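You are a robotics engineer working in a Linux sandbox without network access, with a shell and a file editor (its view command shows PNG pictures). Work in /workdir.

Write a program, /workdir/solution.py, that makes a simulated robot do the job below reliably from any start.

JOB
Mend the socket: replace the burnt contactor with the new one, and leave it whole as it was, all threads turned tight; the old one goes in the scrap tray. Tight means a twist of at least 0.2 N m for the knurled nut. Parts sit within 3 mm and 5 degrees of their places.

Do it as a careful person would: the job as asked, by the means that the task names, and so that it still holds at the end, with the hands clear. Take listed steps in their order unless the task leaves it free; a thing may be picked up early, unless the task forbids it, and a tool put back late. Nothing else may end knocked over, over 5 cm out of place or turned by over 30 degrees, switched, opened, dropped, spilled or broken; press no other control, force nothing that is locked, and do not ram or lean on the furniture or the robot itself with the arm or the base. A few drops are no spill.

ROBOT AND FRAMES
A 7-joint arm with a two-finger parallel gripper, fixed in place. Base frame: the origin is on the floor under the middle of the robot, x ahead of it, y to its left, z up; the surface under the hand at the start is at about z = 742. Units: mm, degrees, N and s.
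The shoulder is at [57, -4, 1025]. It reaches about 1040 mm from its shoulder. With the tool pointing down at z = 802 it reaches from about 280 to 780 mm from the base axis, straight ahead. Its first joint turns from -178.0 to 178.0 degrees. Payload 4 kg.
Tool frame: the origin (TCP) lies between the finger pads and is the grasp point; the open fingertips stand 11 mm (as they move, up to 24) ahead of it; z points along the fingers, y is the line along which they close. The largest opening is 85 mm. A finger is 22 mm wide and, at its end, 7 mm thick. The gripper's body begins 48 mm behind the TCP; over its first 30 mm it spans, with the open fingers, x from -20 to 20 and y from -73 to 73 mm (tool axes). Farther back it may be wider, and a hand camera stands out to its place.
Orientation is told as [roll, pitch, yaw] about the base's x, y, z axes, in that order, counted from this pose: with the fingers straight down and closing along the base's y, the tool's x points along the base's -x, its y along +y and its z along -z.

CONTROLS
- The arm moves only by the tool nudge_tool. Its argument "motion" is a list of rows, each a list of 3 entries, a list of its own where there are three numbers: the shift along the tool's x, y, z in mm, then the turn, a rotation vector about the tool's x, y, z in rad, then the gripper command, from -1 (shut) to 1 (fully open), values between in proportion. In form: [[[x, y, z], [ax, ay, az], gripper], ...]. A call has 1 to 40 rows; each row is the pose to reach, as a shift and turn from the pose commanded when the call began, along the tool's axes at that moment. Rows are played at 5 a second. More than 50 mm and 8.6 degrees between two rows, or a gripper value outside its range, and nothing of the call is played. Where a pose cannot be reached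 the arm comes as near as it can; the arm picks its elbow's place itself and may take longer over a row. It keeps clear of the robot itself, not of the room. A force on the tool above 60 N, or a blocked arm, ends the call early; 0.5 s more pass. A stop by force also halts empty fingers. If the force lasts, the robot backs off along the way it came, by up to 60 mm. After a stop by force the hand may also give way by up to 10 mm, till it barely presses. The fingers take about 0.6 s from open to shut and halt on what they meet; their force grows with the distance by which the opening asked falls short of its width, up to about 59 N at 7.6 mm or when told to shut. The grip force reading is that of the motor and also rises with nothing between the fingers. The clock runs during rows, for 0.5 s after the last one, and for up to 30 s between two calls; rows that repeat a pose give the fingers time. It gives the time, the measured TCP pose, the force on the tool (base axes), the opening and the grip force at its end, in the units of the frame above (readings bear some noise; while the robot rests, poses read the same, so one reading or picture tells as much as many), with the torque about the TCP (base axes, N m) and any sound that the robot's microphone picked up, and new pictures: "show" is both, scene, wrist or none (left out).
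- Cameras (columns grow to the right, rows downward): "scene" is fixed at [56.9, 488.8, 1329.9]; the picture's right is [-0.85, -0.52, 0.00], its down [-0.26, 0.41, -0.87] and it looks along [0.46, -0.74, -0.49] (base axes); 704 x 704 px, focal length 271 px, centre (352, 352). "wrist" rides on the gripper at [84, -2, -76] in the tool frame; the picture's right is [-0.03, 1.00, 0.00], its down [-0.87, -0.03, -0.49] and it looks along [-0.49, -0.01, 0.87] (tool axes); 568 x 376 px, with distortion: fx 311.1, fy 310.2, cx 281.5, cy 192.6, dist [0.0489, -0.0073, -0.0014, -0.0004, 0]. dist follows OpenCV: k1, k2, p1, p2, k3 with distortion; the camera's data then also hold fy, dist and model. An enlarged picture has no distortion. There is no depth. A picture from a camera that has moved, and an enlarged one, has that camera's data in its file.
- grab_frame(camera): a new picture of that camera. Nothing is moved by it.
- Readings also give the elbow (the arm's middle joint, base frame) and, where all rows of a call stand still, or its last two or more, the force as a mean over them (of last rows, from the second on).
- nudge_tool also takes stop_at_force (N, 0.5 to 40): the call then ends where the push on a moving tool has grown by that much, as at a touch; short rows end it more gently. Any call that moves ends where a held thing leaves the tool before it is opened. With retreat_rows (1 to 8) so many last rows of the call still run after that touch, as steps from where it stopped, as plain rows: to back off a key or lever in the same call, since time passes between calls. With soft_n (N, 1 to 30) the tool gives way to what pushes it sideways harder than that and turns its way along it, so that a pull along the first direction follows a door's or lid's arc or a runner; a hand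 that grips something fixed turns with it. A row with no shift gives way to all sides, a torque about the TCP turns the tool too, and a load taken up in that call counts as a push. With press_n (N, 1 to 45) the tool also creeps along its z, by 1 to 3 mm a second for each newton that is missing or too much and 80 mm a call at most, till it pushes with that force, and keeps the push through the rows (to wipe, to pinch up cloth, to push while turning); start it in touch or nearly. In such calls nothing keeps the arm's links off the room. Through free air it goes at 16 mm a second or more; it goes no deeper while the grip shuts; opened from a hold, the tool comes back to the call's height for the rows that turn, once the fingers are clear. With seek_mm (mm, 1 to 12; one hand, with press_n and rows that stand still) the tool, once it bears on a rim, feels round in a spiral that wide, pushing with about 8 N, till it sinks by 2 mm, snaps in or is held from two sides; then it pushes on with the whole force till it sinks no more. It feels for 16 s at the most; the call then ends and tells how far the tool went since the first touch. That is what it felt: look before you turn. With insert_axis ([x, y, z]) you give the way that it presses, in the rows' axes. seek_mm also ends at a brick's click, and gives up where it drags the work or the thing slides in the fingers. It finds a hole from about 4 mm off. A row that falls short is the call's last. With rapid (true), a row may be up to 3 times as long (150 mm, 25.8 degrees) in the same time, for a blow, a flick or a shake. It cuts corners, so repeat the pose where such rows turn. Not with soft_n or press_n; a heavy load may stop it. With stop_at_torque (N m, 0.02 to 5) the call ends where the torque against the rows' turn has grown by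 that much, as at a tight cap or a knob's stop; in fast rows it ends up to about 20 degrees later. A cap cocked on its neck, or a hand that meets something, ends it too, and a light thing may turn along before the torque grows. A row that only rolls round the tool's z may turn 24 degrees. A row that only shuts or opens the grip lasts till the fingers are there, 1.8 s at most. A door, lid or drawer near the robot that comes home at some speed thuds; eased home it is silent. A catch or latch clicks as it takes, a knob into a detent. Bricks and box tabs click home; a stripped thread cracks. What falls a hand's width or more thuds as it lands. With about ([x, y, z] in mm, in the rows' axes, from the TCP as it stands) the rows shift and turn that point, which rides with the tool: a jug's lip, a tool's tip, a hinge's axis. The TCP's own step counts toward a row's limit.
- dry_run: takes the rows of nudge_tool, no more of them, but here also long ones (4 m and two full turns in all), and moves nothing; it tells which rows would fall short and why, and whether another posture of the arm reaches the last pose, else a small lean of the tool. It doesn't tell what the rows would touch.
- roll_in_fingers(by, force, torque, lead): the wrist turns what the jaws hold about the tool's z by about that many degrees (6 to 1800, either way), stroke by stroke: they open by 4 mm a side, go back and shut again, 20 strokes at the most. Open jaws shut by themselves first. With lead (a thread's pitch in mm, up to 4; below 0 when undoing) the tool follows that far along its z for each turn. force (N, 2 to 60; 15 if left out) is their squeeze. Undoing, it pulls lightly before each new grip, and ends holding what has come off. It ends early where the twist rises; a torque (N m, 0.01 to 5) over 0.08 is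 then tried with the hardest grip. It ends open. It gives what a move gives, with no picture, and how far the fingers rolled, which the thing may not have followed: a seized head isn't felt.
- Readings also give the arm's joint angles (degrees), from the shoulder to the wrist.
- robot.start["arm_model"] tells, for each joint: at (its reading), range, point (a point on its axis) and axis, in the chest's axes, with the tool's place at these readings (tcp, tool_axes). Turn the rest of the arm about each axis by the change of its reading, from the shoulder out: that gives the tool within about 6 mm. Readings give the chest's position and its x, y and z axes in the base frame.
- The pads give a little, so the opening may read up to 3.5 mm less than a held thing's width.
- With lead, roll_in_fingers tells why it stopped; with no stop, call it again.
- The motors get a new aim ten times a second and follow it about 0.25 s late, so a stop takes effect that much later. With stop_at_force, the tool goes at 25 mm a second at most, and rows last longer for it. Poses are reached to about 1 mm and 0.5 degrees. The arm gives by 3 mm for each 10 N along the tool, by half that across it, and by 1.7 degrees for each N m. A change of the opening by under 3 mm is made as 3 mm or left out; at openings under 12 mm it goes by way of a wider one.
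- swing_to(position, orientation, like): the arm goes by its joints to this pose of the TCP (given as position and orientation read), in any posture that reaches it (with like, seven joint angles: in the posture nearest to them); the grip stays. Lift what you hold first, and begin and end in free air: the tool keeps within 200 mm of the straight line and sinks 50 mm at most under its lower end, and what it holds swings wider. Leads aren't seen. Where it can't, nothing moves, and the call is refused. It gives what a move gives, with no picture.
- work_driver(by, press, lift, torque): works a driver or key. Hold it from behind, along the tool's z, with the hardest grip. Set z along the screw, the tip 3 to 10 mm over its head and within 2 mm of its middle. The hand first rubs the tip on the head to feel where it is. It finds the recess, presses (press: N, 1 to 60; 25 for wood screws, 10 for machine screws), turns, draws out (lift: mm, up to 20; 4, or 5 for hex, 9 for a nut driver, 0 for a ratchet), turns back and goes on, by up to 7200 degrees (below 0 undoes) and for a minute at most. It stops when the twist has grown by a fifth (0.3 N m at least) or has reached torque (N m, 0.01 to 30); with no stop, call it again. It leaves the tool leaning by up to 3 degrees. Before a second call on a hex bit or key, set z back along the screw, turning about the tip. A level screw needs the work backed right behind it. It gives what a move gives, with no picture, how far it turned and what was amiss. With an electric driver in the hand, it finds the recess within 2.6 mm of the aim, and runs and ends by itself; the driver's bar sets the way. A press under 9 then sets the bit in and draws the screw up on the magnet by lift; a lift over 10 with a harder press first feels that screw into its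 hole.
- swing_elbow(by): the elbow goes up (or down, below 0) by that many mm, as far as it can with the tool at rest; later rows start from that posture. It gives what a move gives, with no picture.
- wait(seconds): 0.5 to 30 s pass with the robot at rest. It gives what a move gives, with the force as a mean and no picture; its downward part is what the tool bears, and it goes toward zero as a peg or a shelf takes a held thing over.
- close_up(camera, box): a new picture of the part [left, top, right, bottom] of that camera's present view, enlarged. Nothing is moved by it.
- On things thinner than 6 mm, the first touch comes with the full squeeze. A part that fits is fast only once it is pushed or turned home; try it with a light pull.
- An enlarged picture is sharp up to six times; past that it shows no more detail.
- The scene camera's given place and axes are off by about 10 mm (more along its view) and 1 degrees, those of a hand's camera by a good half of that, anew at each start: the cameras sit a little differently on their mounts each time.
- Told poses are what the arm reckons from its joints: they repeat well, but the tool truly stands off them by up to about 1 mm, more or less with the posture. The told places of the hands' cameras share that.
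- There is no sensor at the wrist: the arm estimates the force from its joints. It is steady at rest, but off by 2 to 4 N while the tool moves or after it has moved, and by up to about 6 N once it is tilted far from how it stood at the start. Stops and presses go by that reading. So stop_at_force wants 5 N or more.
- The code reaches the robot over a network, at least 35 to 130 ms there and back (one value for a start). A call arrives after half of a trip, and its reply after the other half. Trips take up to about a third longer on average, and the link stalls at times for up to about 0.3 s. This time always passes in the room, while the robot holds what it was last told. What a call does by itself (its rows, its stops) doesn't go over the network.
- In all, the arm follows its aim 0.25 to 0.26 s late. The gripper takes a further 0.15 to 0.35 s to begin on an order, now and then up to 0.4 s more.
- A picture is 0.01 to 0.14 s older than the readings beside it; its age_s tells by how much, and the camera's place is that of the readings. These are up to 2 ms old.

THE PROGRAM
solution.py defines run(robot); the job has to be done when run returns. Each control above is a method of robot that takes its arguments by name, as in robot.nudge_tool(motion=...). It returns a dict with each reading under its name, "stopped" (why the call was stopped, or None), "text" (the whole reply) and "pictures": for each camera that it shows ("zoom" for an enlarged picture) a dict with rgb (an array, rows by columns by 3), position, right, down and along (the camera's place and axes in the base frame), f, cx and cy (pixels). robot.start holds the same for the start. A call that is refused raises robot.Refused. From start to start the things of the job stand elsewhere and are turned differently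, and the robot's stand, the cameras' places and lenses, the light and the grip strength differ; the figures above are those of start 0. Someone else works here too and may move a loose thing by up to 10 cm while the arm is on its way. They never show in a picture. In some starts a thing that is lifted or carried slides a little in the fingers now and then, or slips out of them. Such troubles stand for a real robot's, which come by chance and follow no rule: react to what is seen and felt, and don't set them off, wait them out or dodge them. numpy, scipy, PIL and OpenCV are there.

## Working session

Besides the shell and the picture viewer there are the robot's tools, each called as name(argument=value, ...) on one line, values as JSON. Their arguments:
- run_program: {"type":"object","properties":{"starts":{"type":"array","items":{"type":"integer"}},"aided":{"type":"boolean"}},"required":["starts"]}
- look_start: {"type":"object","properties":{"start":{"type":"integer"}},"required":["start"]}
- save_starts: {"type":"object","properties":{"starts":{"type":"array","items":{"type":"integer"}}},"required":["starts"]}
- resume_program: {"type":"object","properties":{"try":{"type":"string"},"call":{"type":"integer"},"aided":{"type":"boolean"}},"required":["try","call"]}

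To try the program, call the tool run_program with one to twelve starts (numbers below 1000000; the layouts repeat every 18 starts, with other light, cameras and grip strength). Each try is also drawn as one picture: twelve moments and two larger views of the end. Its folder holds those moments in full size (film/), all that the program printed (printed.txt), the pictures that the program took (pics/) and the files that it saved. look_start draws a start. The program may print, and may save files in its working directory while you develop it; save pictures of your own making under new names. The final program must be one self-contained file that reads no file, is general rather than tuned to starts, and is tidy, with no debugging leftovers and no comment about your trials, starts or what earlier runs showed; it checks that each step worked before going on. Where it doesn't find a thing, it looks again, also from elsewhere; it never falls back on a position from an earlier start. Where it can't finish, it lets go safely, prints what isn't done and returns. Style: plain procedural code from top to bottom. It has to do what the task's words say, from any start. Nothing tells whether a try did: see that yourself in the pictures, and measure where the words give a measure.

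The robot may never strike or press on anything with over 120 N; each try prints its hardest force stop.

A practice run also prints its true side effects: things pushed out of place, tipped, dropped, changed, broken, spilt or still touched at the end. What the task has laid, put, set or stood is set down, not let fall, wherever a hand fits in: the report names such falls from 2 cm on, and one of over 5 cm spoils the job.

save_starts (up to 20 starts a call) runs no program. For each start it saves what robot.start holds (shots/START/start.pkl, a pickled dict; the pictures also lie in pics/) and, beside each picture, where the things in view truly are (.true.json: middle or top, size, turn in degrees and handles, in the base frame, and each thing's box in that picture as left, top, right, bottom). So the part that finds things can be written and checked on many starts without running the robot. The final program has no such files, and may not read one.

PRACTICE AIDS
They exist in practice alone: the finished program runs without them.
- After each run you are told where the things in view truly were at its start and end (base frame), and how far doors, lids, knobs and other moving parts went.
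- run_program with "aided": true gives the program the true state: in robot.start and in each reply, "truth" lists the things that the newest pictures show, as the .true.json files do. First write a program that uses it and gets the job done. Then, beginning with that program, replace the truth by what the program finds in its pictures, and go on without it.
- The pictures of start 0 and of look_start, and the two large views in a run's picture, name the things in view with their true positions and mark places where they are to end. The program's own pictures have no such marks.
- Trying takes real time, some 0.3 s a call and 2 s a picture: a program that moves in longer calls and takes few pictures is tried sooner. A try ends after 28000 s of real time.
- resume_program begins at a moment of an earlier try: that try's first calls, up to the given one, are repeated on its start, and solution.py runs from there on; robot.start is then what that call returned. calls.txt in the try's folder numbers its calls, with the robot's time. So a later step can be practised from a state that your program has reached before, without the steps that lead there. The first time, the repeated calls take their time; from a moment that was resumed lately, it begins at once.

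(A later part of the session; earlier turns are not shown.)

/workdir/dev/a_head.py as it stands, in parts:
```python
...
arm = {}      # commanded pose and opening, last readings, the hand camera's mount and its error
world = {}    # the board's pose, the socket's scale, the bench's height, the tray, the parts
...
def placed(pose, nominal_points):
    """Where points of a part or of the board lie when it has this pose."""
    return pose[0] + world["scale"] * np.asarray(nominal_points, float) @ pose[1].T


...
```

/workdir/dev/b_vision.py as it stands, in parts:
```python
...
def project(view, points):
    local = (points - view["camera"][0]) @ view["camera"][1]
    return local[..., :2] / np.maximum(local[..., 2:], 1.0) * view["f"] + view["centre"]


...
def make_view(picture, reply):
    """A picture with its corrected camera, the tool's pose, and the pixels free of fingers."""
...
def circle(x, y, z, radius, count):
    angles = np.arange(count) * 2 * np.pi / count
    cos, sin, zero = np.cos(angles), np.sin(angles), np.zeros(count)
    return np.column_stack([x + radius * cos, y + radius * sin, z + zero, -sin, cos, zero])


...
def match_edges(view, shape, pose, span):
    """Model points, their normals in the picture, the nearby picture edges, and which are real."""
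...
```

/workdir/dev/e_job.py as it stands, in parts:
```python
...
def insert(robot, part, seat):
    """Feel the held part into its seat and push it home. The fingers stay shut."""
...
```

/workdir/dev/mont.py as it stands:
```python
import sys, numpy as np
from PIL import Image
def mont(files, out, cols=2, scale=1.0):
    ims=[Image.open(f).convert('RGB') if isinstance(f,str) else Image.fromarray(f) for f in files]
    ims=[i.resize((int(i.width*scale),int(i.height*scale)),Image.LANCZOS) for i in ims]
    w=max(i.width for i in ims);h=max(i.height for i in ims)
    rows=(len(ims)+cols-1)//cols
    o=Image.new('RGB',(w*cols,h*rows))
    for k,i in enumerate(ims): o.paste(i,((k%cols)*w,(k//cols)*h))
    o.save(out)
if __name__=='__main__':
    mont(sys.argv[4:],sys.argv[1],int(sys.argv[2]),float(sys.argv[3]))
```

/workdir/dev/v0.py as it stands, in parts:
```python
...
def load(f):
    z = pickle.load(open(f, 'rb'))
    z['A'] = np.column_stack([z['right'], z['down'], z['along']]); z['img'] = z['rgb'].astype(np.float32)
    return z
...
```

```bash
def new_part(name, shape, x=0.0, burnt=False, fitted=True):
    part = dict(name=name, shape=shape, x=x, burnt=burnt, fitted=fitted, pose=None, hold=None, height=0.0)
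    world["parts"].append(part)
    return part


def withdraw(robot):
    """Set down whatever is still held, open the fingers and raise the hand clear."""
    if any(still_held(part) for part in world["parts"]):
        move(robot, raised(arm["aim"], world["bench"] - arm["aim"][0][2]), step=4, stop_at_force=8)
    if holding():
        grip(robot, arm["reply"]["opening"] + 10)
    move(robot, over(arm["aim"], BENCH_ABOUT + 230 - arm["aim"][0][2]))


def run(robot):
    wake(robot)
    left = new_part("left nut", "nut", x=-STUD_X)
    right = new_part("right nut", "nut", x=STUD_X)
    bridge = new_part("finned bridge", "bridge")
    pusher = new_part("pusher block", "pusher")
    frame = new_part("guide frame", "frame")
    burnt = new_part("burnt contactor", "contactor", burnt=True)
    spare = new_part("new contactor", "contactor", fitted=False)
    to_do = [
        ("find the socket", find_socket),
        ("find the scrap tray", find_tray),
        ("find the new contactor", locate, spare),
        ("undo the left nut", undo_nut, left),
        ("undo the right nut", undo_nut, right),
        ("take off the bridge", take_off, bridge),
        ("take off the pusher block", take_off, pusher),
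        ("take off the guide frame", take_off, frame),
        ("put the burnt contactor in the scrap tray", scrap, burnt),
        ("fit the new contactor", refit, spare),
        ("refit the guide frame", refit, frame),
        ("refit the pusher block", refit, pusher, frame),
        ("refit the bridge", refit, bridge),
        ("start the left nut", start_nut, left),
        ("start the right nut", start_nut, right),
        ("run the right nut down", run_down, right),
        ("run the left nut down", run_down, left),
        ("tighten the nuts", tighten, [left, right]),
    ]
    try:
        while to_do:
            _, step, *things = to_do[0]
            step(robot, *things)
            to_do.pop(0)
    except (GiveUp, robot.Refused) as trouble:
        print("Stopped: %s. Not done: %s." % (trouble, "; ".join(entry[0] for entry in to_do)))
    withdraw(robot)
EOF
python3 - <<'EOF'
s = open('/workdir/dev/a_head.py').read()
s = s.replace('''UP = np.array([0.0, 0.0, 1.0])
''', '''STROKE = (30.0, 330.0)                    # the part of that range used to turn a nut
CAMERA_BLOCK = np.array([[x, y, -58.0] for x in (40, 75, 110) for y in (-45, 0, 45)])
UP = np.array([0.0, 0.0, 1.0])
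''')
s = s.replace('''THREAD_LENGTH = 7.0
''', '''THREAD_LENGTH = 7.0
TIGHT = 0.5                               # N m; well over the 0.2 asked and over the reading's noise
''')
s = s.replace('''
arm = {} ''', '''
# Where a part is tried, one after another, when it lands on the rim of its seat
FEELING = [(0, 0), (0, 0), (1.2, 0), (-1.2, 0), (0, 1.1), (0, -1.1), (2.4, 0), (-2.4, 0),
           (1.2, 1.1), (-1.2, -1.1), (1.2, -1.1), (-1.2, 1.1)]

arm = {} ''')
open('/workdir/dev/a_head.py', 'w').write(s)
EOF
cat > dev/z_dev.py <<'EOF'
# ---------------------------------------------------------------- DEV instrumentation
import pickle, traceback, inspect, time as _time
np.set_printoptions(suppress=True, linewidth=250, precision=1)
D = dict(n=0, depth=0, calls=0, truth=[], last={})
def log(*a):
    with open('log.txt', 'a') as f: print('%6.1f #%d' % (arm.get('reply', {}).get('clock', 0), D['calls']), ' ' * D['depth'], *a, file=f)
_STD = ('clock','position','orientation','wrist_force','moment','opening','finger_force','chest','elbow','joint','mean force')
def fmt(x):
    if isinstance(x, dict): return x.get('name', 'view')
    if isinstance(x, tuple) and len(x) == 2 and getattr(x[1], 'shape', None) == (3, 3):
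        R = x[1] @ TOOL_DOWN if x[1][2, 2] < -0.3 else x[1]
        return '<%s %s%s>' % (x[0], 'T' if x[1][2, 2] < -0.3 else '', Rotation.from_matrix(R).as_euler('xyz', degrees=True))
    if isinstance(x, (tuple, list)): return '(' + ', '.join(fmt(v) for v in x[:6]) + ')'
    if isinstance(x, np.ndarray): return str(x) if x.size < 16 else 'arr%s' % (x.shape,)
    if isinstance(x, float): return '%.2f' % x
    return '' if isinstance(x, Spy) else str(x)
class Spy:
    def __init__(self, robot): self.r = robot; self.start = robot.start; self.Refused = robot.Refused
    def __getattr__(self, name):
        def call(**kw):
            r = getattr(self.r, name)(**kw); D['calls'] += 1
            if name == 'close_up':
                z = dict(r['pictures']['zoom']); D['n'] += 1
                tag = [f.function for f in inspect.stack()[2:8] if f.function not in ('w', 'shoot', 'survey')][0]
                z.update(tcp=arm['reply']['position'], ori=arm['reply']['orientation'], opening=arm['reply']['opening'], truth=r.get('truth'), error=arm['camera error'], world=world)
                pickle.dump(z, open('k%03d_%s.pkl' % (D['n'], tag), 'wb'))
                ch = []
                for t in r.get('truth') or []:
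                    k = str((t['name'], t.get('centre', t.get('top')), t.get('foot_top_z', [0])[0], t.get('yaw'), t.get('tilt'))).replace('.0', '')
                    if k not in D['last'] and t['name'] != 'scrap': ch.append(k)
                    D['last'][k] = 1
                log('PIC k%03d_%s' % (D['n'], tag), *ch)
            elif 'position' in r:
                extra = ' | '.join(l for l in r['text'].split('\n') if not l.startswith(_STD))
                extra = extra.replace("the force on the tool changed by as much as was asked; the commanded pose now lies on the row's line, as far along as the tool got", 'TOUCH')
                log('.', name[:5], len(kw.get('motion', [])), {k[5:]: v for k, v in kw.items() if k.startswith('stop')} or '', r['position'], r['orientation'], 'F', r['wrist_force'], 'Mz', r['moment'][2], 'op', r['opening'], r['finger_force'], 'J3,7', [int(r['joint angles'][j]) for j in (2, 6)], extra)
            return r
        return call
def _wrap(name, quiet=False):
    f = globals()[name]
    def w(*a, **k):
        if not quiet: log('>', name, *[fmt(x) for x in a])
        D['depth'] += 1; t0 = _time.process_time()
        try: r = f(*a, **k)
        finally: D['depth'] -= 1
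        part = [x for x in a if isinstance(x, dict) and 'name' in x]
        state = ' '.join('%s=%s' % (key, fmt(part[0][key])) for key in (['hold'] if part[0]['hold'] else ['pose', 'height'] if part[0]['shape'] == 'nut' else ['pose'])) if part else ''
        log('<', name, fmt(r) if r is not None else '', state)
        return r
    globals()[name] = w
for _n in 'find_socket find_tray locate undo_nut take_off scrap refit start_nut run_down tighten pick insert put_aside withdraw set_upright'.split():
    if _n in globals(): _wrap(_n)
for _n in 'fit_pose fit_socket see_tray free_spots see_part check_hold take_hold set_down gauge_nut turn_nut comes_off sits_home height_over'.split():
    if _n in globals(): _wrap(_n, True)
_run = run
def run(robot):
    spy = Spy(robot)
    try:
        _run(spy)
        if 'after' in globals(): after(spy)
    except Exception:
        log(traceback.format_exc()); print(traceback.format_exc()[-400:])
    log('END')
EOF
cat > dev/build.sh <<'EOF'
#!/bin/bash
cd /workdir/dev
python3 - "$@" <<'PY'
import sys
files = ['a_head.py','b_vision.py','c_motion.py','d_find.py','e_job.py'] + ([] if 'final' in sys.argv else ['z_dev.py']) + [a for a in sys.argv[1:] if a.endswith('.py')]
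open('../solution.py','w').write('\n\n\n'.join(open(f).read().strip('\n') for f in files) + '\n')
PY
python3 -c "import ast;ast.parse(open('/workdir/solution.py').read())" && wc -l /workdir/solution.py
EOF
chmod +x dev/build.sh; dev/build.sh; python3 -m pyflakes solution.py 2>&1 | head
```

```text
1293 /workdir/solution.py
python3.13: No module named pyflakes
```

run_program(starts=[0,1,4], aided=true)

```text
start 0: the program ran to its end; ended at 594 s after 328 calls; force stops 0; side effects: none; picture: runs/009_start0/film.png
truly, at the start (base frame, mm): contactor middle [503.0, -26.0, 755.0], turned 178.0 degrees; guide frame middle [603.0, 170.0, 786.0], turned -95.0 degrees; pusher block middle [603.0, 170.0, 794.0], turned -95.0 degrees; finned bridge middle [603.0, 170.0, 816.0], turned -95.0 degrees; knurled nut middle [607.0, 216.0, 829.0], turned -95.0 degrees; knurled nut middle [599.0, 125.0, 830.0], turned 46.0 degrees; burnt contactor middle [603.0, 170.0, 773.0], turned -95.0 degrees; scrap top [663.0, -83.0, 746.0], turned -86.0 degrees; scrap tray middle [663.0, -83.0, 756.0], turned -86.0 degrees
truly, at the end (base frame, mm): contactor middle [503.0, -26.0, 755.0], turned 178.0 degrees; guide frame middle [357.0, 491.0, 747.0], turned -95.0 degrees; pusher block middle [325.0, 219.0, 752.0], turned -96.0 degrees; finned bridge middle [415.0, 344.0, 754.0], turned -95.0 degrees; knurled nut middle [419.0, 231.0, 756.0], turned -1.0 degrees; knurled nut middle [409.0, 120.0, 756.0], turned -91.0 degrees; burnt contactor middle [459.0, 469.0, 749.0], turned -95.0 degrees; scrap top [663.0, -83.0, 746.0], turned -86.0 degrees
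Stopped: the burnt contactor could not be set into the tray. Not done: put the burnt contactor in the scrap tray; fit the new contactor; refit the guide frame; refit the pusher block; refit the bridge; start the left nut; start the right nut; run the right nut down; run the left nut down; tighten the nuts.

start 1: the program ran to its end; ended at 8 s after 4 calls; force stops 0; side effects: none; picture: runs/009_start1/film.png
truly, at the start (base frame, mm): contactor middle [598.0, 74.0, 761.0], turned 31.0 degrees; guide frame middle [685.0, 294.0, 788.0], turned -95.0 degrees; pusher block middle [685.0, 294.0, 796.0], turned -95.0 degrees; finned bridge middle [685.0, 294.0, 816.0], turned -95.0 degrees; knurled nut middle [689.0, 336.0, 828.0], turned -95.0 degrees; knurled nut middle [681.0, 251.0, 830.0], turned 67.0 degrees; burnt contactor middle [685.0, 294.0, 776.0], turned -95.0 degrees; scrap top [768.0, 46.0, 751.0], turned -100.0 degrees
truly, at the end (base frame, mm): guide frame middle [685.0, 294.0, 788.0], turned -95.0 degrees; pusher block middle [685.0, 294.0, 796.0], turned -95.0 degrees; finned bridge middle [685.0, 294.0, 816.0], turned -95.0 degrees; knurled nut middle [689.0, 336.0, 828.0], turned -95.0 degrees; knurled nut middle [681.0, 251.0, 830.0], turned 67.0 degrees; burnt contactor middle [685.0, 294.0, 776.0], turned -95.0 degrees; scrap top [768.0, 46.0, 751.0], turned -100.0 degrees
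Stopped: it found no way there; nothing moved. Not done: find the socket; find the scrap tray; find the new contactor; undo the left nut; undo the right nut; take off the bridge; take off the pusher block; take off the guide frame; put the burnt contactor in the scrap tray; fit the new contactor; refit the guide frame; refit the pusher block; refit the bridge; start the left nut; start the right nut; run the right nut down; run the left nut down; tighten the nuts.

start 4: the program ran to its end; ended at 42 s after 14 calls; force stops 0; side effects: none; picture: runs/009_start4/film.png
truly, at the start (base frame, mm): contactor middle [83.0, -430.0, 755.0], turned -90.0 degrees; guide frame middle [275.0, -546.0, 784.0], turned 178.0 degrees; pusher block middle [275.0, -546.0, 791.0], turned 178.0 degrees; finned bridge middle [275.0, -546.0, 811.0], turned 178.0 degrees; knurled nut middle [317.0, -547.0, 824.0], turned -124.0 degrees; knurled nut middle [234.0, -544.0, 825.0], turned 165.0 degrees; burnt contactor middle [275.0, -546.0, 773.0], turned 178.0 degrees; scrap top [7.0, -655.0, 748.0], turned 180.0 degrees
truly, at the end (base frame, mm): guide frame middle [275.0, -546.0, 784.0], turned 178.0 degrees; pusher block middle [275.0, -546.0, 791.0], turned 178.0 degrees; finned bridge middle [275.0, -546.0, 811.0], turned 178.0 degrees; knurled nut middle [317.0, -547.0, 824.0], turned -124.0 degrees; burnt contactor middle [275.0, -546.0, 773.0], turned 178.0 degrees
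Stopped: it found no way there; nothing moved. Not done: find the socket; find the scrap tray; find the new contactor; undo the left nut; undo the right nut; take off the bridge; take off the pusher block; take off the guide frame; put the burnt contactor in the scrap tray; fit the new contactor; refit the guide frame; refit the pusher block; refit the bridge; start the left nut; start the right nut; run the right nut down; run the left nut down; tighten the nuts.
```

```bash
cd /workdir && cut -c1-200 runs/009_start1/log.txt; cut -c1-200 runs/009_start4/log.txt | tail -12; grep -v "^ *[0-9.]* #[0-9]* *\. " runs/009_start0/log.txt | grep -v turn_nut | cut -c1-230 | sed 's/   */ /g' | sed -n 1,130p
```

```text
   0.0 #0  > find_socket 
   0.0 #1   . swing 0  [234.7, 521.6, 1092.0] [0.2, 29.7, -108.1] F [0.2, 2.3, 1.3] Mz -0.08 op 85.2 0.0 J3,7 [-26, -8] 
   6.6 #2   PIC k001_find_socket ('contactor', [598, 74, 761], 754, 31, 0) ('guide frame', [685, 294, 788], 783, -95, 0) ('pusher block', [685, 294, 796], 786, -95, 0) ('finned bridge', [685, 294, 816
   6.6 #2  > withdraw 
   6.6 #3   . nudge 1  [235.0, 521.2, 1092.0] [-0.2, 29.9, -108.6] F [0.4, 2.0, 1.4] Mz -0.04 op 85.2 0.0 J3,7 [-26, -8] 
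   7.5 #3  < withdraw  
   7.5 #3  END
   9.8 #5   . swing 0  [52.5, -550.4, 1092.3] [-0.1, 30.0, 89.2] F [-1.9, 0.6, -0.2] Mz 0.14 op 85.2 0.2 J3,7 [3, 1] 
  13.5 #6   PIC k003_find_socket ('scrap tray', [7, -655, 759], 744, 180, 0)
  13.5 #7   . swing 0  [539.7, 269.5, 1092.6] [0.0, 30.0, -150.5] F [-1.2, 1.2, 0.6] Mz -0.08 op 85.2 0.0 J3,7 [-29, -9] 
  18.9 #8   PIC k004_find_socket
  18.9 #9   . swing 0  [-298.3, -417.2, 1091.9] [0.1, 30.0, 49.3] F [1.2, 1.3, 0.1] Mz 0.0 op 85.2 0.0 J3,7 [-1, 0] 
  26.9 #10   PIC k005_find_socket
  26.9 #11   . swing 0  [340.8, 473.5, 1091.5] [0.3, 29.9, -120.5] F [-0.1, -0.1, 0.2] Mz 0.07 op 85.2 0.1 J3,7 [-10, -3] 
  41.2 #12   PIC k006_find_socket
  41.2 #12  > withdraw 
  41.2 #13   . nudge 1  [341.0, 473.4, 1091.6] [0.3, 30.0, -120.6] F [-0.1, -0.2, 0.2] Mz 0.06 op 85.2 0.1 J3,7 [-10, -3] 
  42.3 #13  < withdraw  
  42.3 #13  END
 0.0 #0 > find_socket 
 8.5 #2 PIC k001_find_socket ('contactor', [503, -26, 755], 748, 178, 0) ('guide frame', [603, 170, 786], 780, -95, 0) ('pusher block', [603, 170, 794], 784, -95, 0) ('finned bridge', [603, 170, 816], 804, -95, 0) ('knurled nu
 10.9 #4 PIC k002_find_socket
 12.3 #6 PIC k003_find_socket
 17.6 #8 PIC k004_find_socket
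 31.7 #10 PIC k005_find_socket
 36.7 #12 PIC k006_find_socket
 36.7 #12 < fit_socket ([ 0.8 -0.7 8.9 0. 0.1 -0.4 603.3 170. 753.6 -95. 1.1 -0.1 1.4], 66) 
 38.1 #14 PIC k007_find_socket
 42.1 #17 < fit_socket ([ 0.8 4.6 -1. -0. 0.1 -0.3 603.3 170. 765.1 -95. 1.1 -0.3 1.2], 82) 
 43.1 #18 < find_socket 
 43.1 #18 > find_tray 
 50.7 #22 PIC k008_find_tray ('pusher block', [604, 171, 794], 784, -95, 0) ('finned bridge', [604, 171, 816], 804, -95, 0)
 50.7 #22 < see_tray True 
 50.7 #22 < find_tray 
 50.7 #22 > locate new contactor
 52.2 #24 PIC k009_locate
 52.2 #24 < fit_pose (<[503.7 -28.1 746.3] [ 1.8 0.4 178.4]>, 0.90) 
 52.2 #24 < fit_pose (<[502.5 -26.6 742.4] [-0.6 -0.3 -7.7]>, 0.32) 
 52.2 #24 < fit_pose (<[506.2 -26.4 744.1] [ -0.3 -1.1 -91.8]>, 0.40) 
 52.2 #24 < fit_pose (<[501.2 -26.6 742. ] [ 0.5 0.2 -173.8]>, 0.32) 
 52.2 #24 < fit_pose (<[499.6 -28.4 742.5] [ -0.1 -0.3 -84.8]>, 0.21) 
 55.4 #26 PIC k010_see_part
 55.4 #26 < fit_pose (<[502.9 -26.7 747.3] [ -0.1 -0.2 178.4]>, 0.99) 
 55.4 #26 < fit_pose (<[502.9 -26.7 747.3] [ -0.1 -0.2 178.4]>, 0.99) 
 55.4 #26 < fit_pose (<[502.9 -26.7 747.3] [ -0.1 -0.2 178.4]>, 0.99) 
 55.4 #26 < see_part True pose=<[502.9 -26.7 747.3] [ -0.1 -0.2 178.4]>
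 55.4 #26 < locate pose=<[502.9 -26.7 747.3] [ -0.1 -0.2 178.4]>
 55.4 #26 > undo_nut left nut
 58.6 #28 PIC k011_free_spots
 58.6 #28 < free_spots (<[418.7 231.3 741.6] [ 0. 0. -95.]>, <[410.6 138.6 741.6] [ 0. 0. -95.]>, <[417. 321.6 741.6] [ 0. 0. -95.]>) pose=<[607.3 215.8 814.3] [ 0. 0. -95.]> height=0.00
 63.1 #31 PIC k012_gauge_nut
 63.1 #31 < gauge_nut pose=<[607.3 215.8 814.3] [ 0. 0. -95.]> height=0.02
 177.4 #70 < comes_off True pose=<[607.3 215.8 821.8] [ 0. 0. -95.]> height=7.00
 177.4 #70 < take_hold hold=<[ 0.4 -0.2 39.4] T[ 0. -0.1 -0. ]>
 180.0 #72 > put_aside left nut (<[418.7 231.3 741.6] [ 0. 0. -95.]>, <[410.6 138.6 741.6] [ 0. 0. -95.]>, <[417. 321.6 741.6] [ 0. 0. -95.]>)
 184.9 #76 PIC k013_check_hold ('knurled nut', [418, 231, 786], 772, -1, 0)
 184.9 #76 < fit_pose (<[418.5 230.5 771.8] [ 0.2 -0.1 -96.2]>, 0.88) 
 184.9 #76 < fit_pose (<[418.6 230.3 771.5] [ 0.4 0.2 -94.8]>, 0.94) 
 184.9 #76 < fit_pose (<[418.5 229.9 771.2] [ 0.3 -0.2 -94.8]>, 0.94) 
 184.9 #76 < fit_pose (<[418.4 229.6 771.1] [ 0.2 -0.5 -94.8]>, 0.91) 
 184.9 #76 < check_hold True hold=<[-0.4 0.1 39.7] T[-0.2 0.2 -0. ]>
 189.0 #79 < height_over -0.19 hold=<[-0.4 0.1 39.7] T[-0.2 0.2 -0. ]>
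 191.3 #81 < set_down True pose=<[419.2 231.2 741.4] [ 0. -0.1 -94.8]> height=7.00
 191.3 #81 < put_aside True pose=<[419.2 231.2 741.4] [ 0. -0.1 -94.8]> height=7.00
 191.3 #81 < undo_nut pose=<[419.2 231.2 741.4] [ 0. -0.1 -94.8]> height=7.00
 191.3 #81 > undo_nut right nut
 199.1 #85 PIC k014_free_spots ('knurled nut', [419, 231, 756], 742, -1, 0)
 199.1 #85 < free_spots (<[408.9 119.4 741.6] [ 0. 0. -95.]>, <[412.6 344.5 741.6] [ 0. 0. -95.]>, <[423.9 436.9 741.6] [ 0. 0. -95.]>) pose=<[599.3 124.2 814.3] [ 0. 0. -95.]> height=0.00
 203.3 #88 PIC k015_gauge_nut
 203.3 #88 < gauge_nut pose=<[599.3 124.2 815.5] [ 0. 0. -95.]> height=1.11
 291.2 #119 < comes_off True pose=<[599.3 124.2 821.7] [ 0. 0. -95.]> height=6.94
 291.2 #119 < take_hold hold=<[ 0. 0.3 39.4] T[0.1 0.2 0. ]>
 293.8 #121 > put_aside right nut (<[408.9 119.4 741.6] [ 0. 0. -95.]>, <[412.6 344.5 741.6] [ 0. 0. -95.]>, <[423.9 436.9 741.6] [ 0. 0. -95.]>)
 298.5 #125 PIC k016_check_hold ('knurled nut', [408, 120, 787], 772, -91, 1)
 298.5 #125 < fit_pose (<[407.9 119.8 772.1] [ -0. 0.2 -95. ]>, 0.95) 
 298.5 #125 < fit_pose (<[407.8 118.3 771.3] [ -0.1 -1.1 -95. ]>, 0.91) 
 298.5 #125 < fit_pose (<[407.8 119.8 772.1] [ -0.2 0.4 -95. ]>, 0.95) 
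 298.5 #125 < fit_pose (<[407.9 119.4 771.8] [ 0. 0.2 -95. ]>, 0.95) 
 298.5 #125 < check_hold True hold=<[ 0. -0.4 39.4] T[0.3 0.4 0. ]>
 302.6 #128 < height_over 0.10 hold=<[ 0. -0.4 39.4] T[0.3 0.4 0. ]>
 305.1 #130 < set_down True pose=<[409.2 119.3 741.7] [ 0.1 -0. -95.1]> height=6.94
 305.1 #130 < put_aside True pose=<[409.2 119.3 741.7] [ 0.1 -0. -95.1]> height=6.94
 305.1 #130 < undo_nut pose=<[409.2 119.3 741.7] [ 0.1 -0. -95.1]> height=6.94
 305.1 #130 > take_off finned bridge
 312.9 #134 PIC k017_free_spots ('knurled nut', [409, 120, 756], 742, -91, 0)
 312.9 #134 < free_spots (<[415.8 344.2 741.6] [ 0. 0. -95.]>, <[423.9 436.9 741.6] [ 0. 0. -95.]>, <[324.1 217. 741.6] [ 0. 0. -95.]>) pose=<[603.3 170. 803.6] [ 0. 0. -95.]>
 312.9 #134 > pick finned bridge
 312.9 #134 > locate finned bridge
 315.8 #136 PIC k018_see_part
 315.8 #136 < fit_pose (<[603.9 170.2 802.4] [ -0. -0.1 -95. ]>, 0.88) 
 315.8 #136 < fit_pose (<[603.9 173.1 804. ] [ 0.5 -1.4 -94.8]>, 0.60) 
 315.8 #136 < fit_pose (<[603.6 168.9 803.8] [ 0.3 1.1 -94.8]>, 0.67) 
 315.8 #136 < fit_pose (<[603.7 170.8 803.6] [ -0. 0. -94.8]>, 0.73) 
 315.8 #136 < fit_pose (<[603.9 170.2 802.4] [ -0.1 -0.1 -95. ]>, 0.88) 
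 315.8 #136 < see_part True pose=<[603.9 170.2 802.4] [ -0. -0.1 -95. ]>
 315.8 #136 < locate pose=<[603.9 170.2 802.4] [ -0. -0.1 -95. ]>
 321.0 #141 PIC k019_pick
 321.0 #141 < fit_pose (<[604. 169.7 802.4] [ -0. -0.1 -95. ]>, 0.65) 
 321.0 #141 < fit_pose (<[603.7 166.9 802.4] [ -0. -0.1 -95. ]>, 0.52) 
 321.0 #141 < fit_pose (<[604.2 172.4 802.4] [ -0. -0.1 -95.1]>, 0.57) 
 321.0 #141 < take_hold hold=<[-0.3 0.2 23.1] T[-0.2 -0.1 -0.2]>
 323.6 #142 < pick hold=<[-0.3 0.2 23.1] T[-0.2 -0.1 -0.2]>
 323.6 #142 > put_aside finned bridge (<[415.8 344.2 741.6] [ 0. 0. -95.]>, <[423.9 436.9 741.6] [ 0. 0. -95.]>, <[324.1 217. 741.6] [ 0. 0. -95.]>)
 327.9 #146 PIC k020_check_hold ('finned bridge', [415, 345, 786], 774, -95, 0)
 327.9 #146 < fit_pose (<[415.6 343.2 772.2] [ 0.2 0. -95.1]>, 0.45) 
 327.9 #146 < fit_pose (<[415.7 344.8 773.7] [ 0.2 -0.2 -95.1]>, 0.94) 
 327.9 #146 < fit_pose (<[416. 343.1 770.7] [ -0. -2.5 -95.5]>, 0.57) 
 327.9 #146 < fit_pose (<[415.5 341.7 772.9] [ 0.4 1.1 -95. ]>, 0.54) 
 327.9 #146 < check_hold True hold=<[ 0.3 -0.1 21.6] T[-0.2 -0.3 -0.1]>
 332.0 #149 < height_over 0.17 hold=<[ 0.3 -0.1 21.6] T[-0.2 -0.3 -0.1]>
 334.6 #151 < set_down True pose=<[415.3 344.1 741.7] [ -0. -0.1 -95. ]>
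 334.6 #151 < put_aside True pose=<[415.3 344.1 741.7] [ -0. -0.1 -95. ]>
 334.6 #151 < take_off pose=<[415.3 344.1 741.7] [ -0. -0.1 -95. ]>
 334.6 #151 > take_off pusher block
 339.8 #155 PIC k021_free_spots ('finned bridge', [415, 344, 754], 742, -95, 0)
 339.8 #155 < free_spots (<[324.1 217. 741.6] [ 0. 0. -95.]>, <[357.8 491. 741.6] [ 0. 0. -95.]>, <[448.1 492.7 741.6] [ 0. 0. -95.]>) pose=<[603.3 170. 783.3] [ 0. 0. -95.]>
 339.8 #155 > pick pusher block
 339.8 #155 > locate pusher block
 342.7 #157 PIC k022_see_part
 342.7 #157 < fit_pose (<[603.9 170.9 783.2] [ 0.1 2.6 -95. ]>, 0.98) 
 342.7 #157 < fit_pose (<[605.1 174.3 788.1] [ 0.4 5.5 -94.7]>, 0.84) 
 342.7 #157 < fit_pose (<[603.9 170.9 783.2] [ 0.1 2.5 -95. ]>, 0.98) 
 342.7 #157 < fit_pose (<[603.9 170.9 783.3] [ -0. -0. -95.]>, 0.89) 
 342.7 #157 < fit_pose (<[603.9 170.9 783.2] [ 0.1 2.6 -95. ]>, 0.98) 
 342.7 #157 < see_part True pose=<[603.9 170.9 783.3] [ -0. -0. -95.]>
 342.7 #157 < locate pose=<[603.9 170.9 783.3] [ -0. -0. -95.]>
 347.9 #162 PIC k023_pick
 347.9 #162 < fit_pose (<[604.1 170.7 783.3] [ -0. -0. -94.4]>, 0.51) 
 347.9 #162 < fit_pose (<[603.9 170.5 783.3] [ 0. -0. -95.1]>, 0.55) 
 347.9 #162 < fit_pose (<[602.6 167. 783.3] [ -0. -0. -95.]>, 0.00) 
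 350.5 #164 > locate pusher block
 351.7 #166 PIC k024_see_part
 351.7 #166 < fit_pose (<[604. 170.9 783.2] [ 0. 2.6 -95. ]>, 0.96) 
 351.7 #166 < fit_pose (<[604. 170.8 783.2] [ -0.1 -0.4 -95. ]>, 0.85) 
 351.7 #166 < fit_pose (<[604. 170.9 783.2] [ 0. 2.6 -95. ]>, 0.96) 
 351.7 #166 < fit_pose (<[604. 170.9 783.3] [ -0. -0. -95.]>, 0.88) 
 351.7 #166 < fit_pose (<[604. 170.9 783.2] [ 0. 2.6 -95. ]>, 0.96) 
 351.7 #166 < see_part True pose=<[604. 170.9 783.3] [ -0. -0. -95.]>
 351.7 #166 < locate pose=<[604. 170.9 783.3] [ -0. -0. -95.]>
 356.9 #171 PIC k025_pick ('guide frame', [604, 170, 786], 780, -95, 0)
 356.9 #171 < fit_pose (<[604.4 170.6 783.3] [ -0. 0. -93.9]>, 0.59) 
 356.9 #171 < fit_pose (<[603.7 170.9 783.3] [ -0. -0. -93.4]>, 0.69) 
 356.9 #171 < fit_pose (<[604.7 166.9 783.3] [ -0. -0. -95.]>, 0.00) 
 356.9 #171 < take_hold hold=<[ 0.3 -0.4 31.9] T[-0.2 -0. -1.4]>
 358.6 #172 < pick hold=<[ 0.3 -0.4 31.9] T[-0.2 -0. -1.4]>
 358.6 #172 > put_aside pusher block (<[324.1 217. 741.6] [ 0. 0. -95.]>, <[357.8 491. 741.6] [ 0. 0. -95.]>, <[448.1 492.7 741.6] [ 0. 0. -95.]>)
 363.5 #176 PIC k026_check_hold ('pusher block', [325, 217, 783], 773, -97, 0)
 363.5 #176 < fit_pose (<[324.8 216.4 772.6] [ -0. -0.1 -96.2]>, 0.60) 
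 363.5 #176 < fit_pose (<[324.4 215.1 771. ] [ 0.3 -0.5 -96.1]>, 0.82) 
```

```bash
cd /workdir; cat > dev/lib.py <<'EOF'
import pickle, glob, time, sys, os
for _f in ['a_head.py','b_vision.py','c_motion.py','d_find.py','e_job.py']: exec(compile(open('/workdir/dev/' + _f).read(), _f, 'exec'))
sys.path.insert(0, '/workdir/dev')
from mont import mont
np.set_printoptions(suppress=True, linewidth=200, precision=2)
def V(f):
    if not os.path.exists(f):
        run, k = f.split(':'); r, s = run.split('_'); f = glob.glob('/workdir/runs/%03d_start%s/k%03d_*.pkl' % (int(r), s, int(k)))[0]
    z = pickle.load(open(f, 'rb'))
    arm['camera error'] = z['error']; world.clear(); world.update(z['world'])
    v = make_view(z, dict(position=z['tcp'], orientation=z['ori'], opening=z['opening'])); v['truth'] = z['truth']; v['rgb'] = z['rgb']; v['file'] = f; v['opening'] = z['opening']; return v
def P(name): return [p for p in world['parts'] if name in p['name']][0]
def E(pose): return np.r_[pose[0], Rotation.from_matrix(pose[1]).as_euler('xyz', degrees=True)]
def draw(v, shape=None, pose=None, k=1):
    im = cv2.resize(v['rgb'], None, fx=k, fy=k, interpolation=cv2.INTER_CUBIC)
    if pose is not None:
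        Pt, n, f, real = match_edges(v, shape, pose, 0.5); px = project(v, placed(pose, Pt))
        for p, q, r in zip(px, f, real):
            cv2.circle(im, tuple(int(round((x + 0.5) * k - 0.5)) for x in p), 1, (0, 255, 0) if r and np.linalg.norm(p - q) < 1 else (255, 255, 0) if r else (255, 0, 0), -1)
    return im
if __name__ == '__main__':
    mont([draw(V(f)) for f in sys.argv[3:]], '/tmp/m.png', int(sys.argv[1]), float(sys.argv[2]))
EOF
grep -n "scrap\|see_tray" runs/009_start0/log.txt | cut -c1-150 | head -12; python3 dev/lib.py 3 0.8 9_1:1 9_4:1 9_4:2 9_0:8 $(ls runs/009_start0/k*scrap.pkl | head -1) 9_0:17
```

```text
3:   8.5 #2   PIC k001_find_socket ('contactor', [503, -26, 755], 748, 178, 0) ('guide frame', [603, 170, 786], 780, -95, 0) ('pusher block', [603, 17
28:  50.7 #22   < see_tray True 
353: 399.7 #202  > scrap  burnt contactor
360: 411.7 #207    < see_tray True 
390: 428.9 #221   PIC k035_scrap ('burnt contactor', [663, -84, 878], 870, -86, 0)
391: 428.9 #221   < see_tray False 
412: 450.1 #234    < see_tray True 
441: 468.9 #247   PIC k041_scrap ('burnt contactor', [663, -85, 878], 871, -86, 0)
442: 468.9 #247   < see_tray False 
463: 488.9 #260    < see_tray True 
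492: 507.7 #273   PIC k047_scrap ('burnt contactor', [663, -84, 878], 871, -85, 0)
493: 507.7 #273   < see_tray False 
```

View /tmp/m.png

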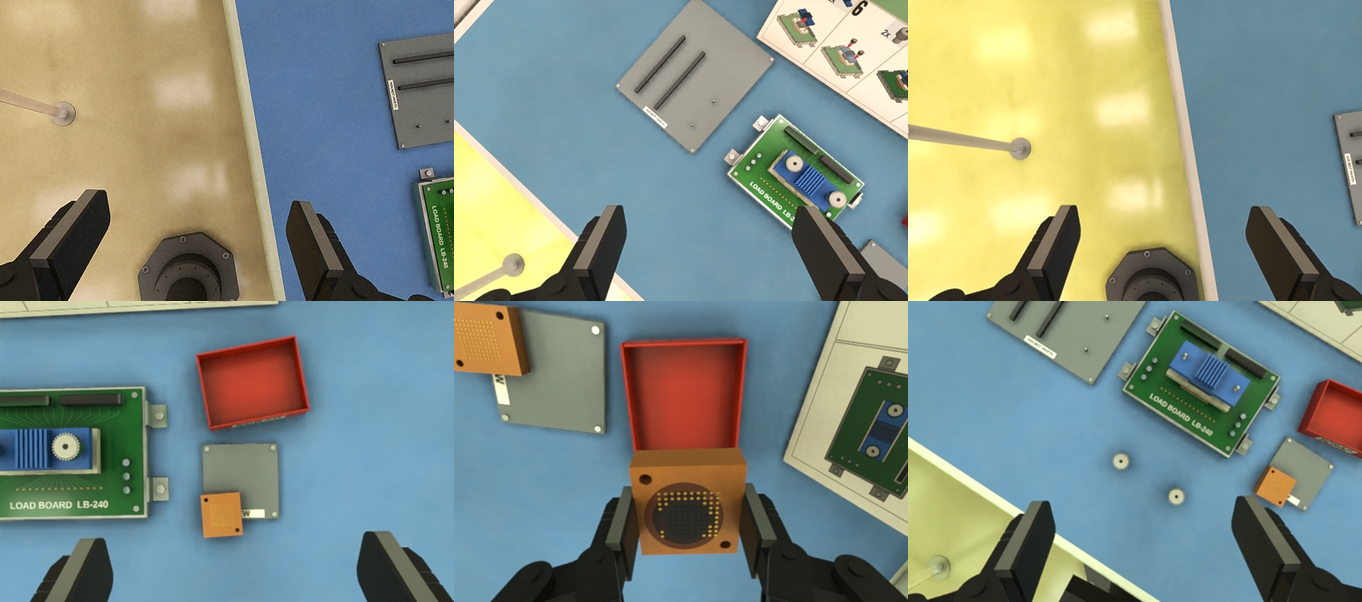

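```bash
cd /workdir && cat > dev/t6.py <<'EOF'
exec(open('/workdir/dev/lib.py').read().split("if __name__")[0])
out = []
for f, n, p in (('9_0:18', 'bridge', [603.9, 170.9, 803.6]), ('9_0:19', 'bridge', [603.9, 170.9, 803.6]), ('9_0:22', 'pusher', [603.9, 170.9, 783.3]), ('9_0:23', 'pusher', [603.9, 170.7, 783.3])):
    v = V(f); part = P(n); pose = (np.array(p), world['board'][1])
    im = draw(v, part['shape'], pose, 2); out.append(im[:, 200:-200])
mont(out, '/tmp/m.png', 2, 1)
EOF
python3 dev/t6.py
```

```text
(no output)
```

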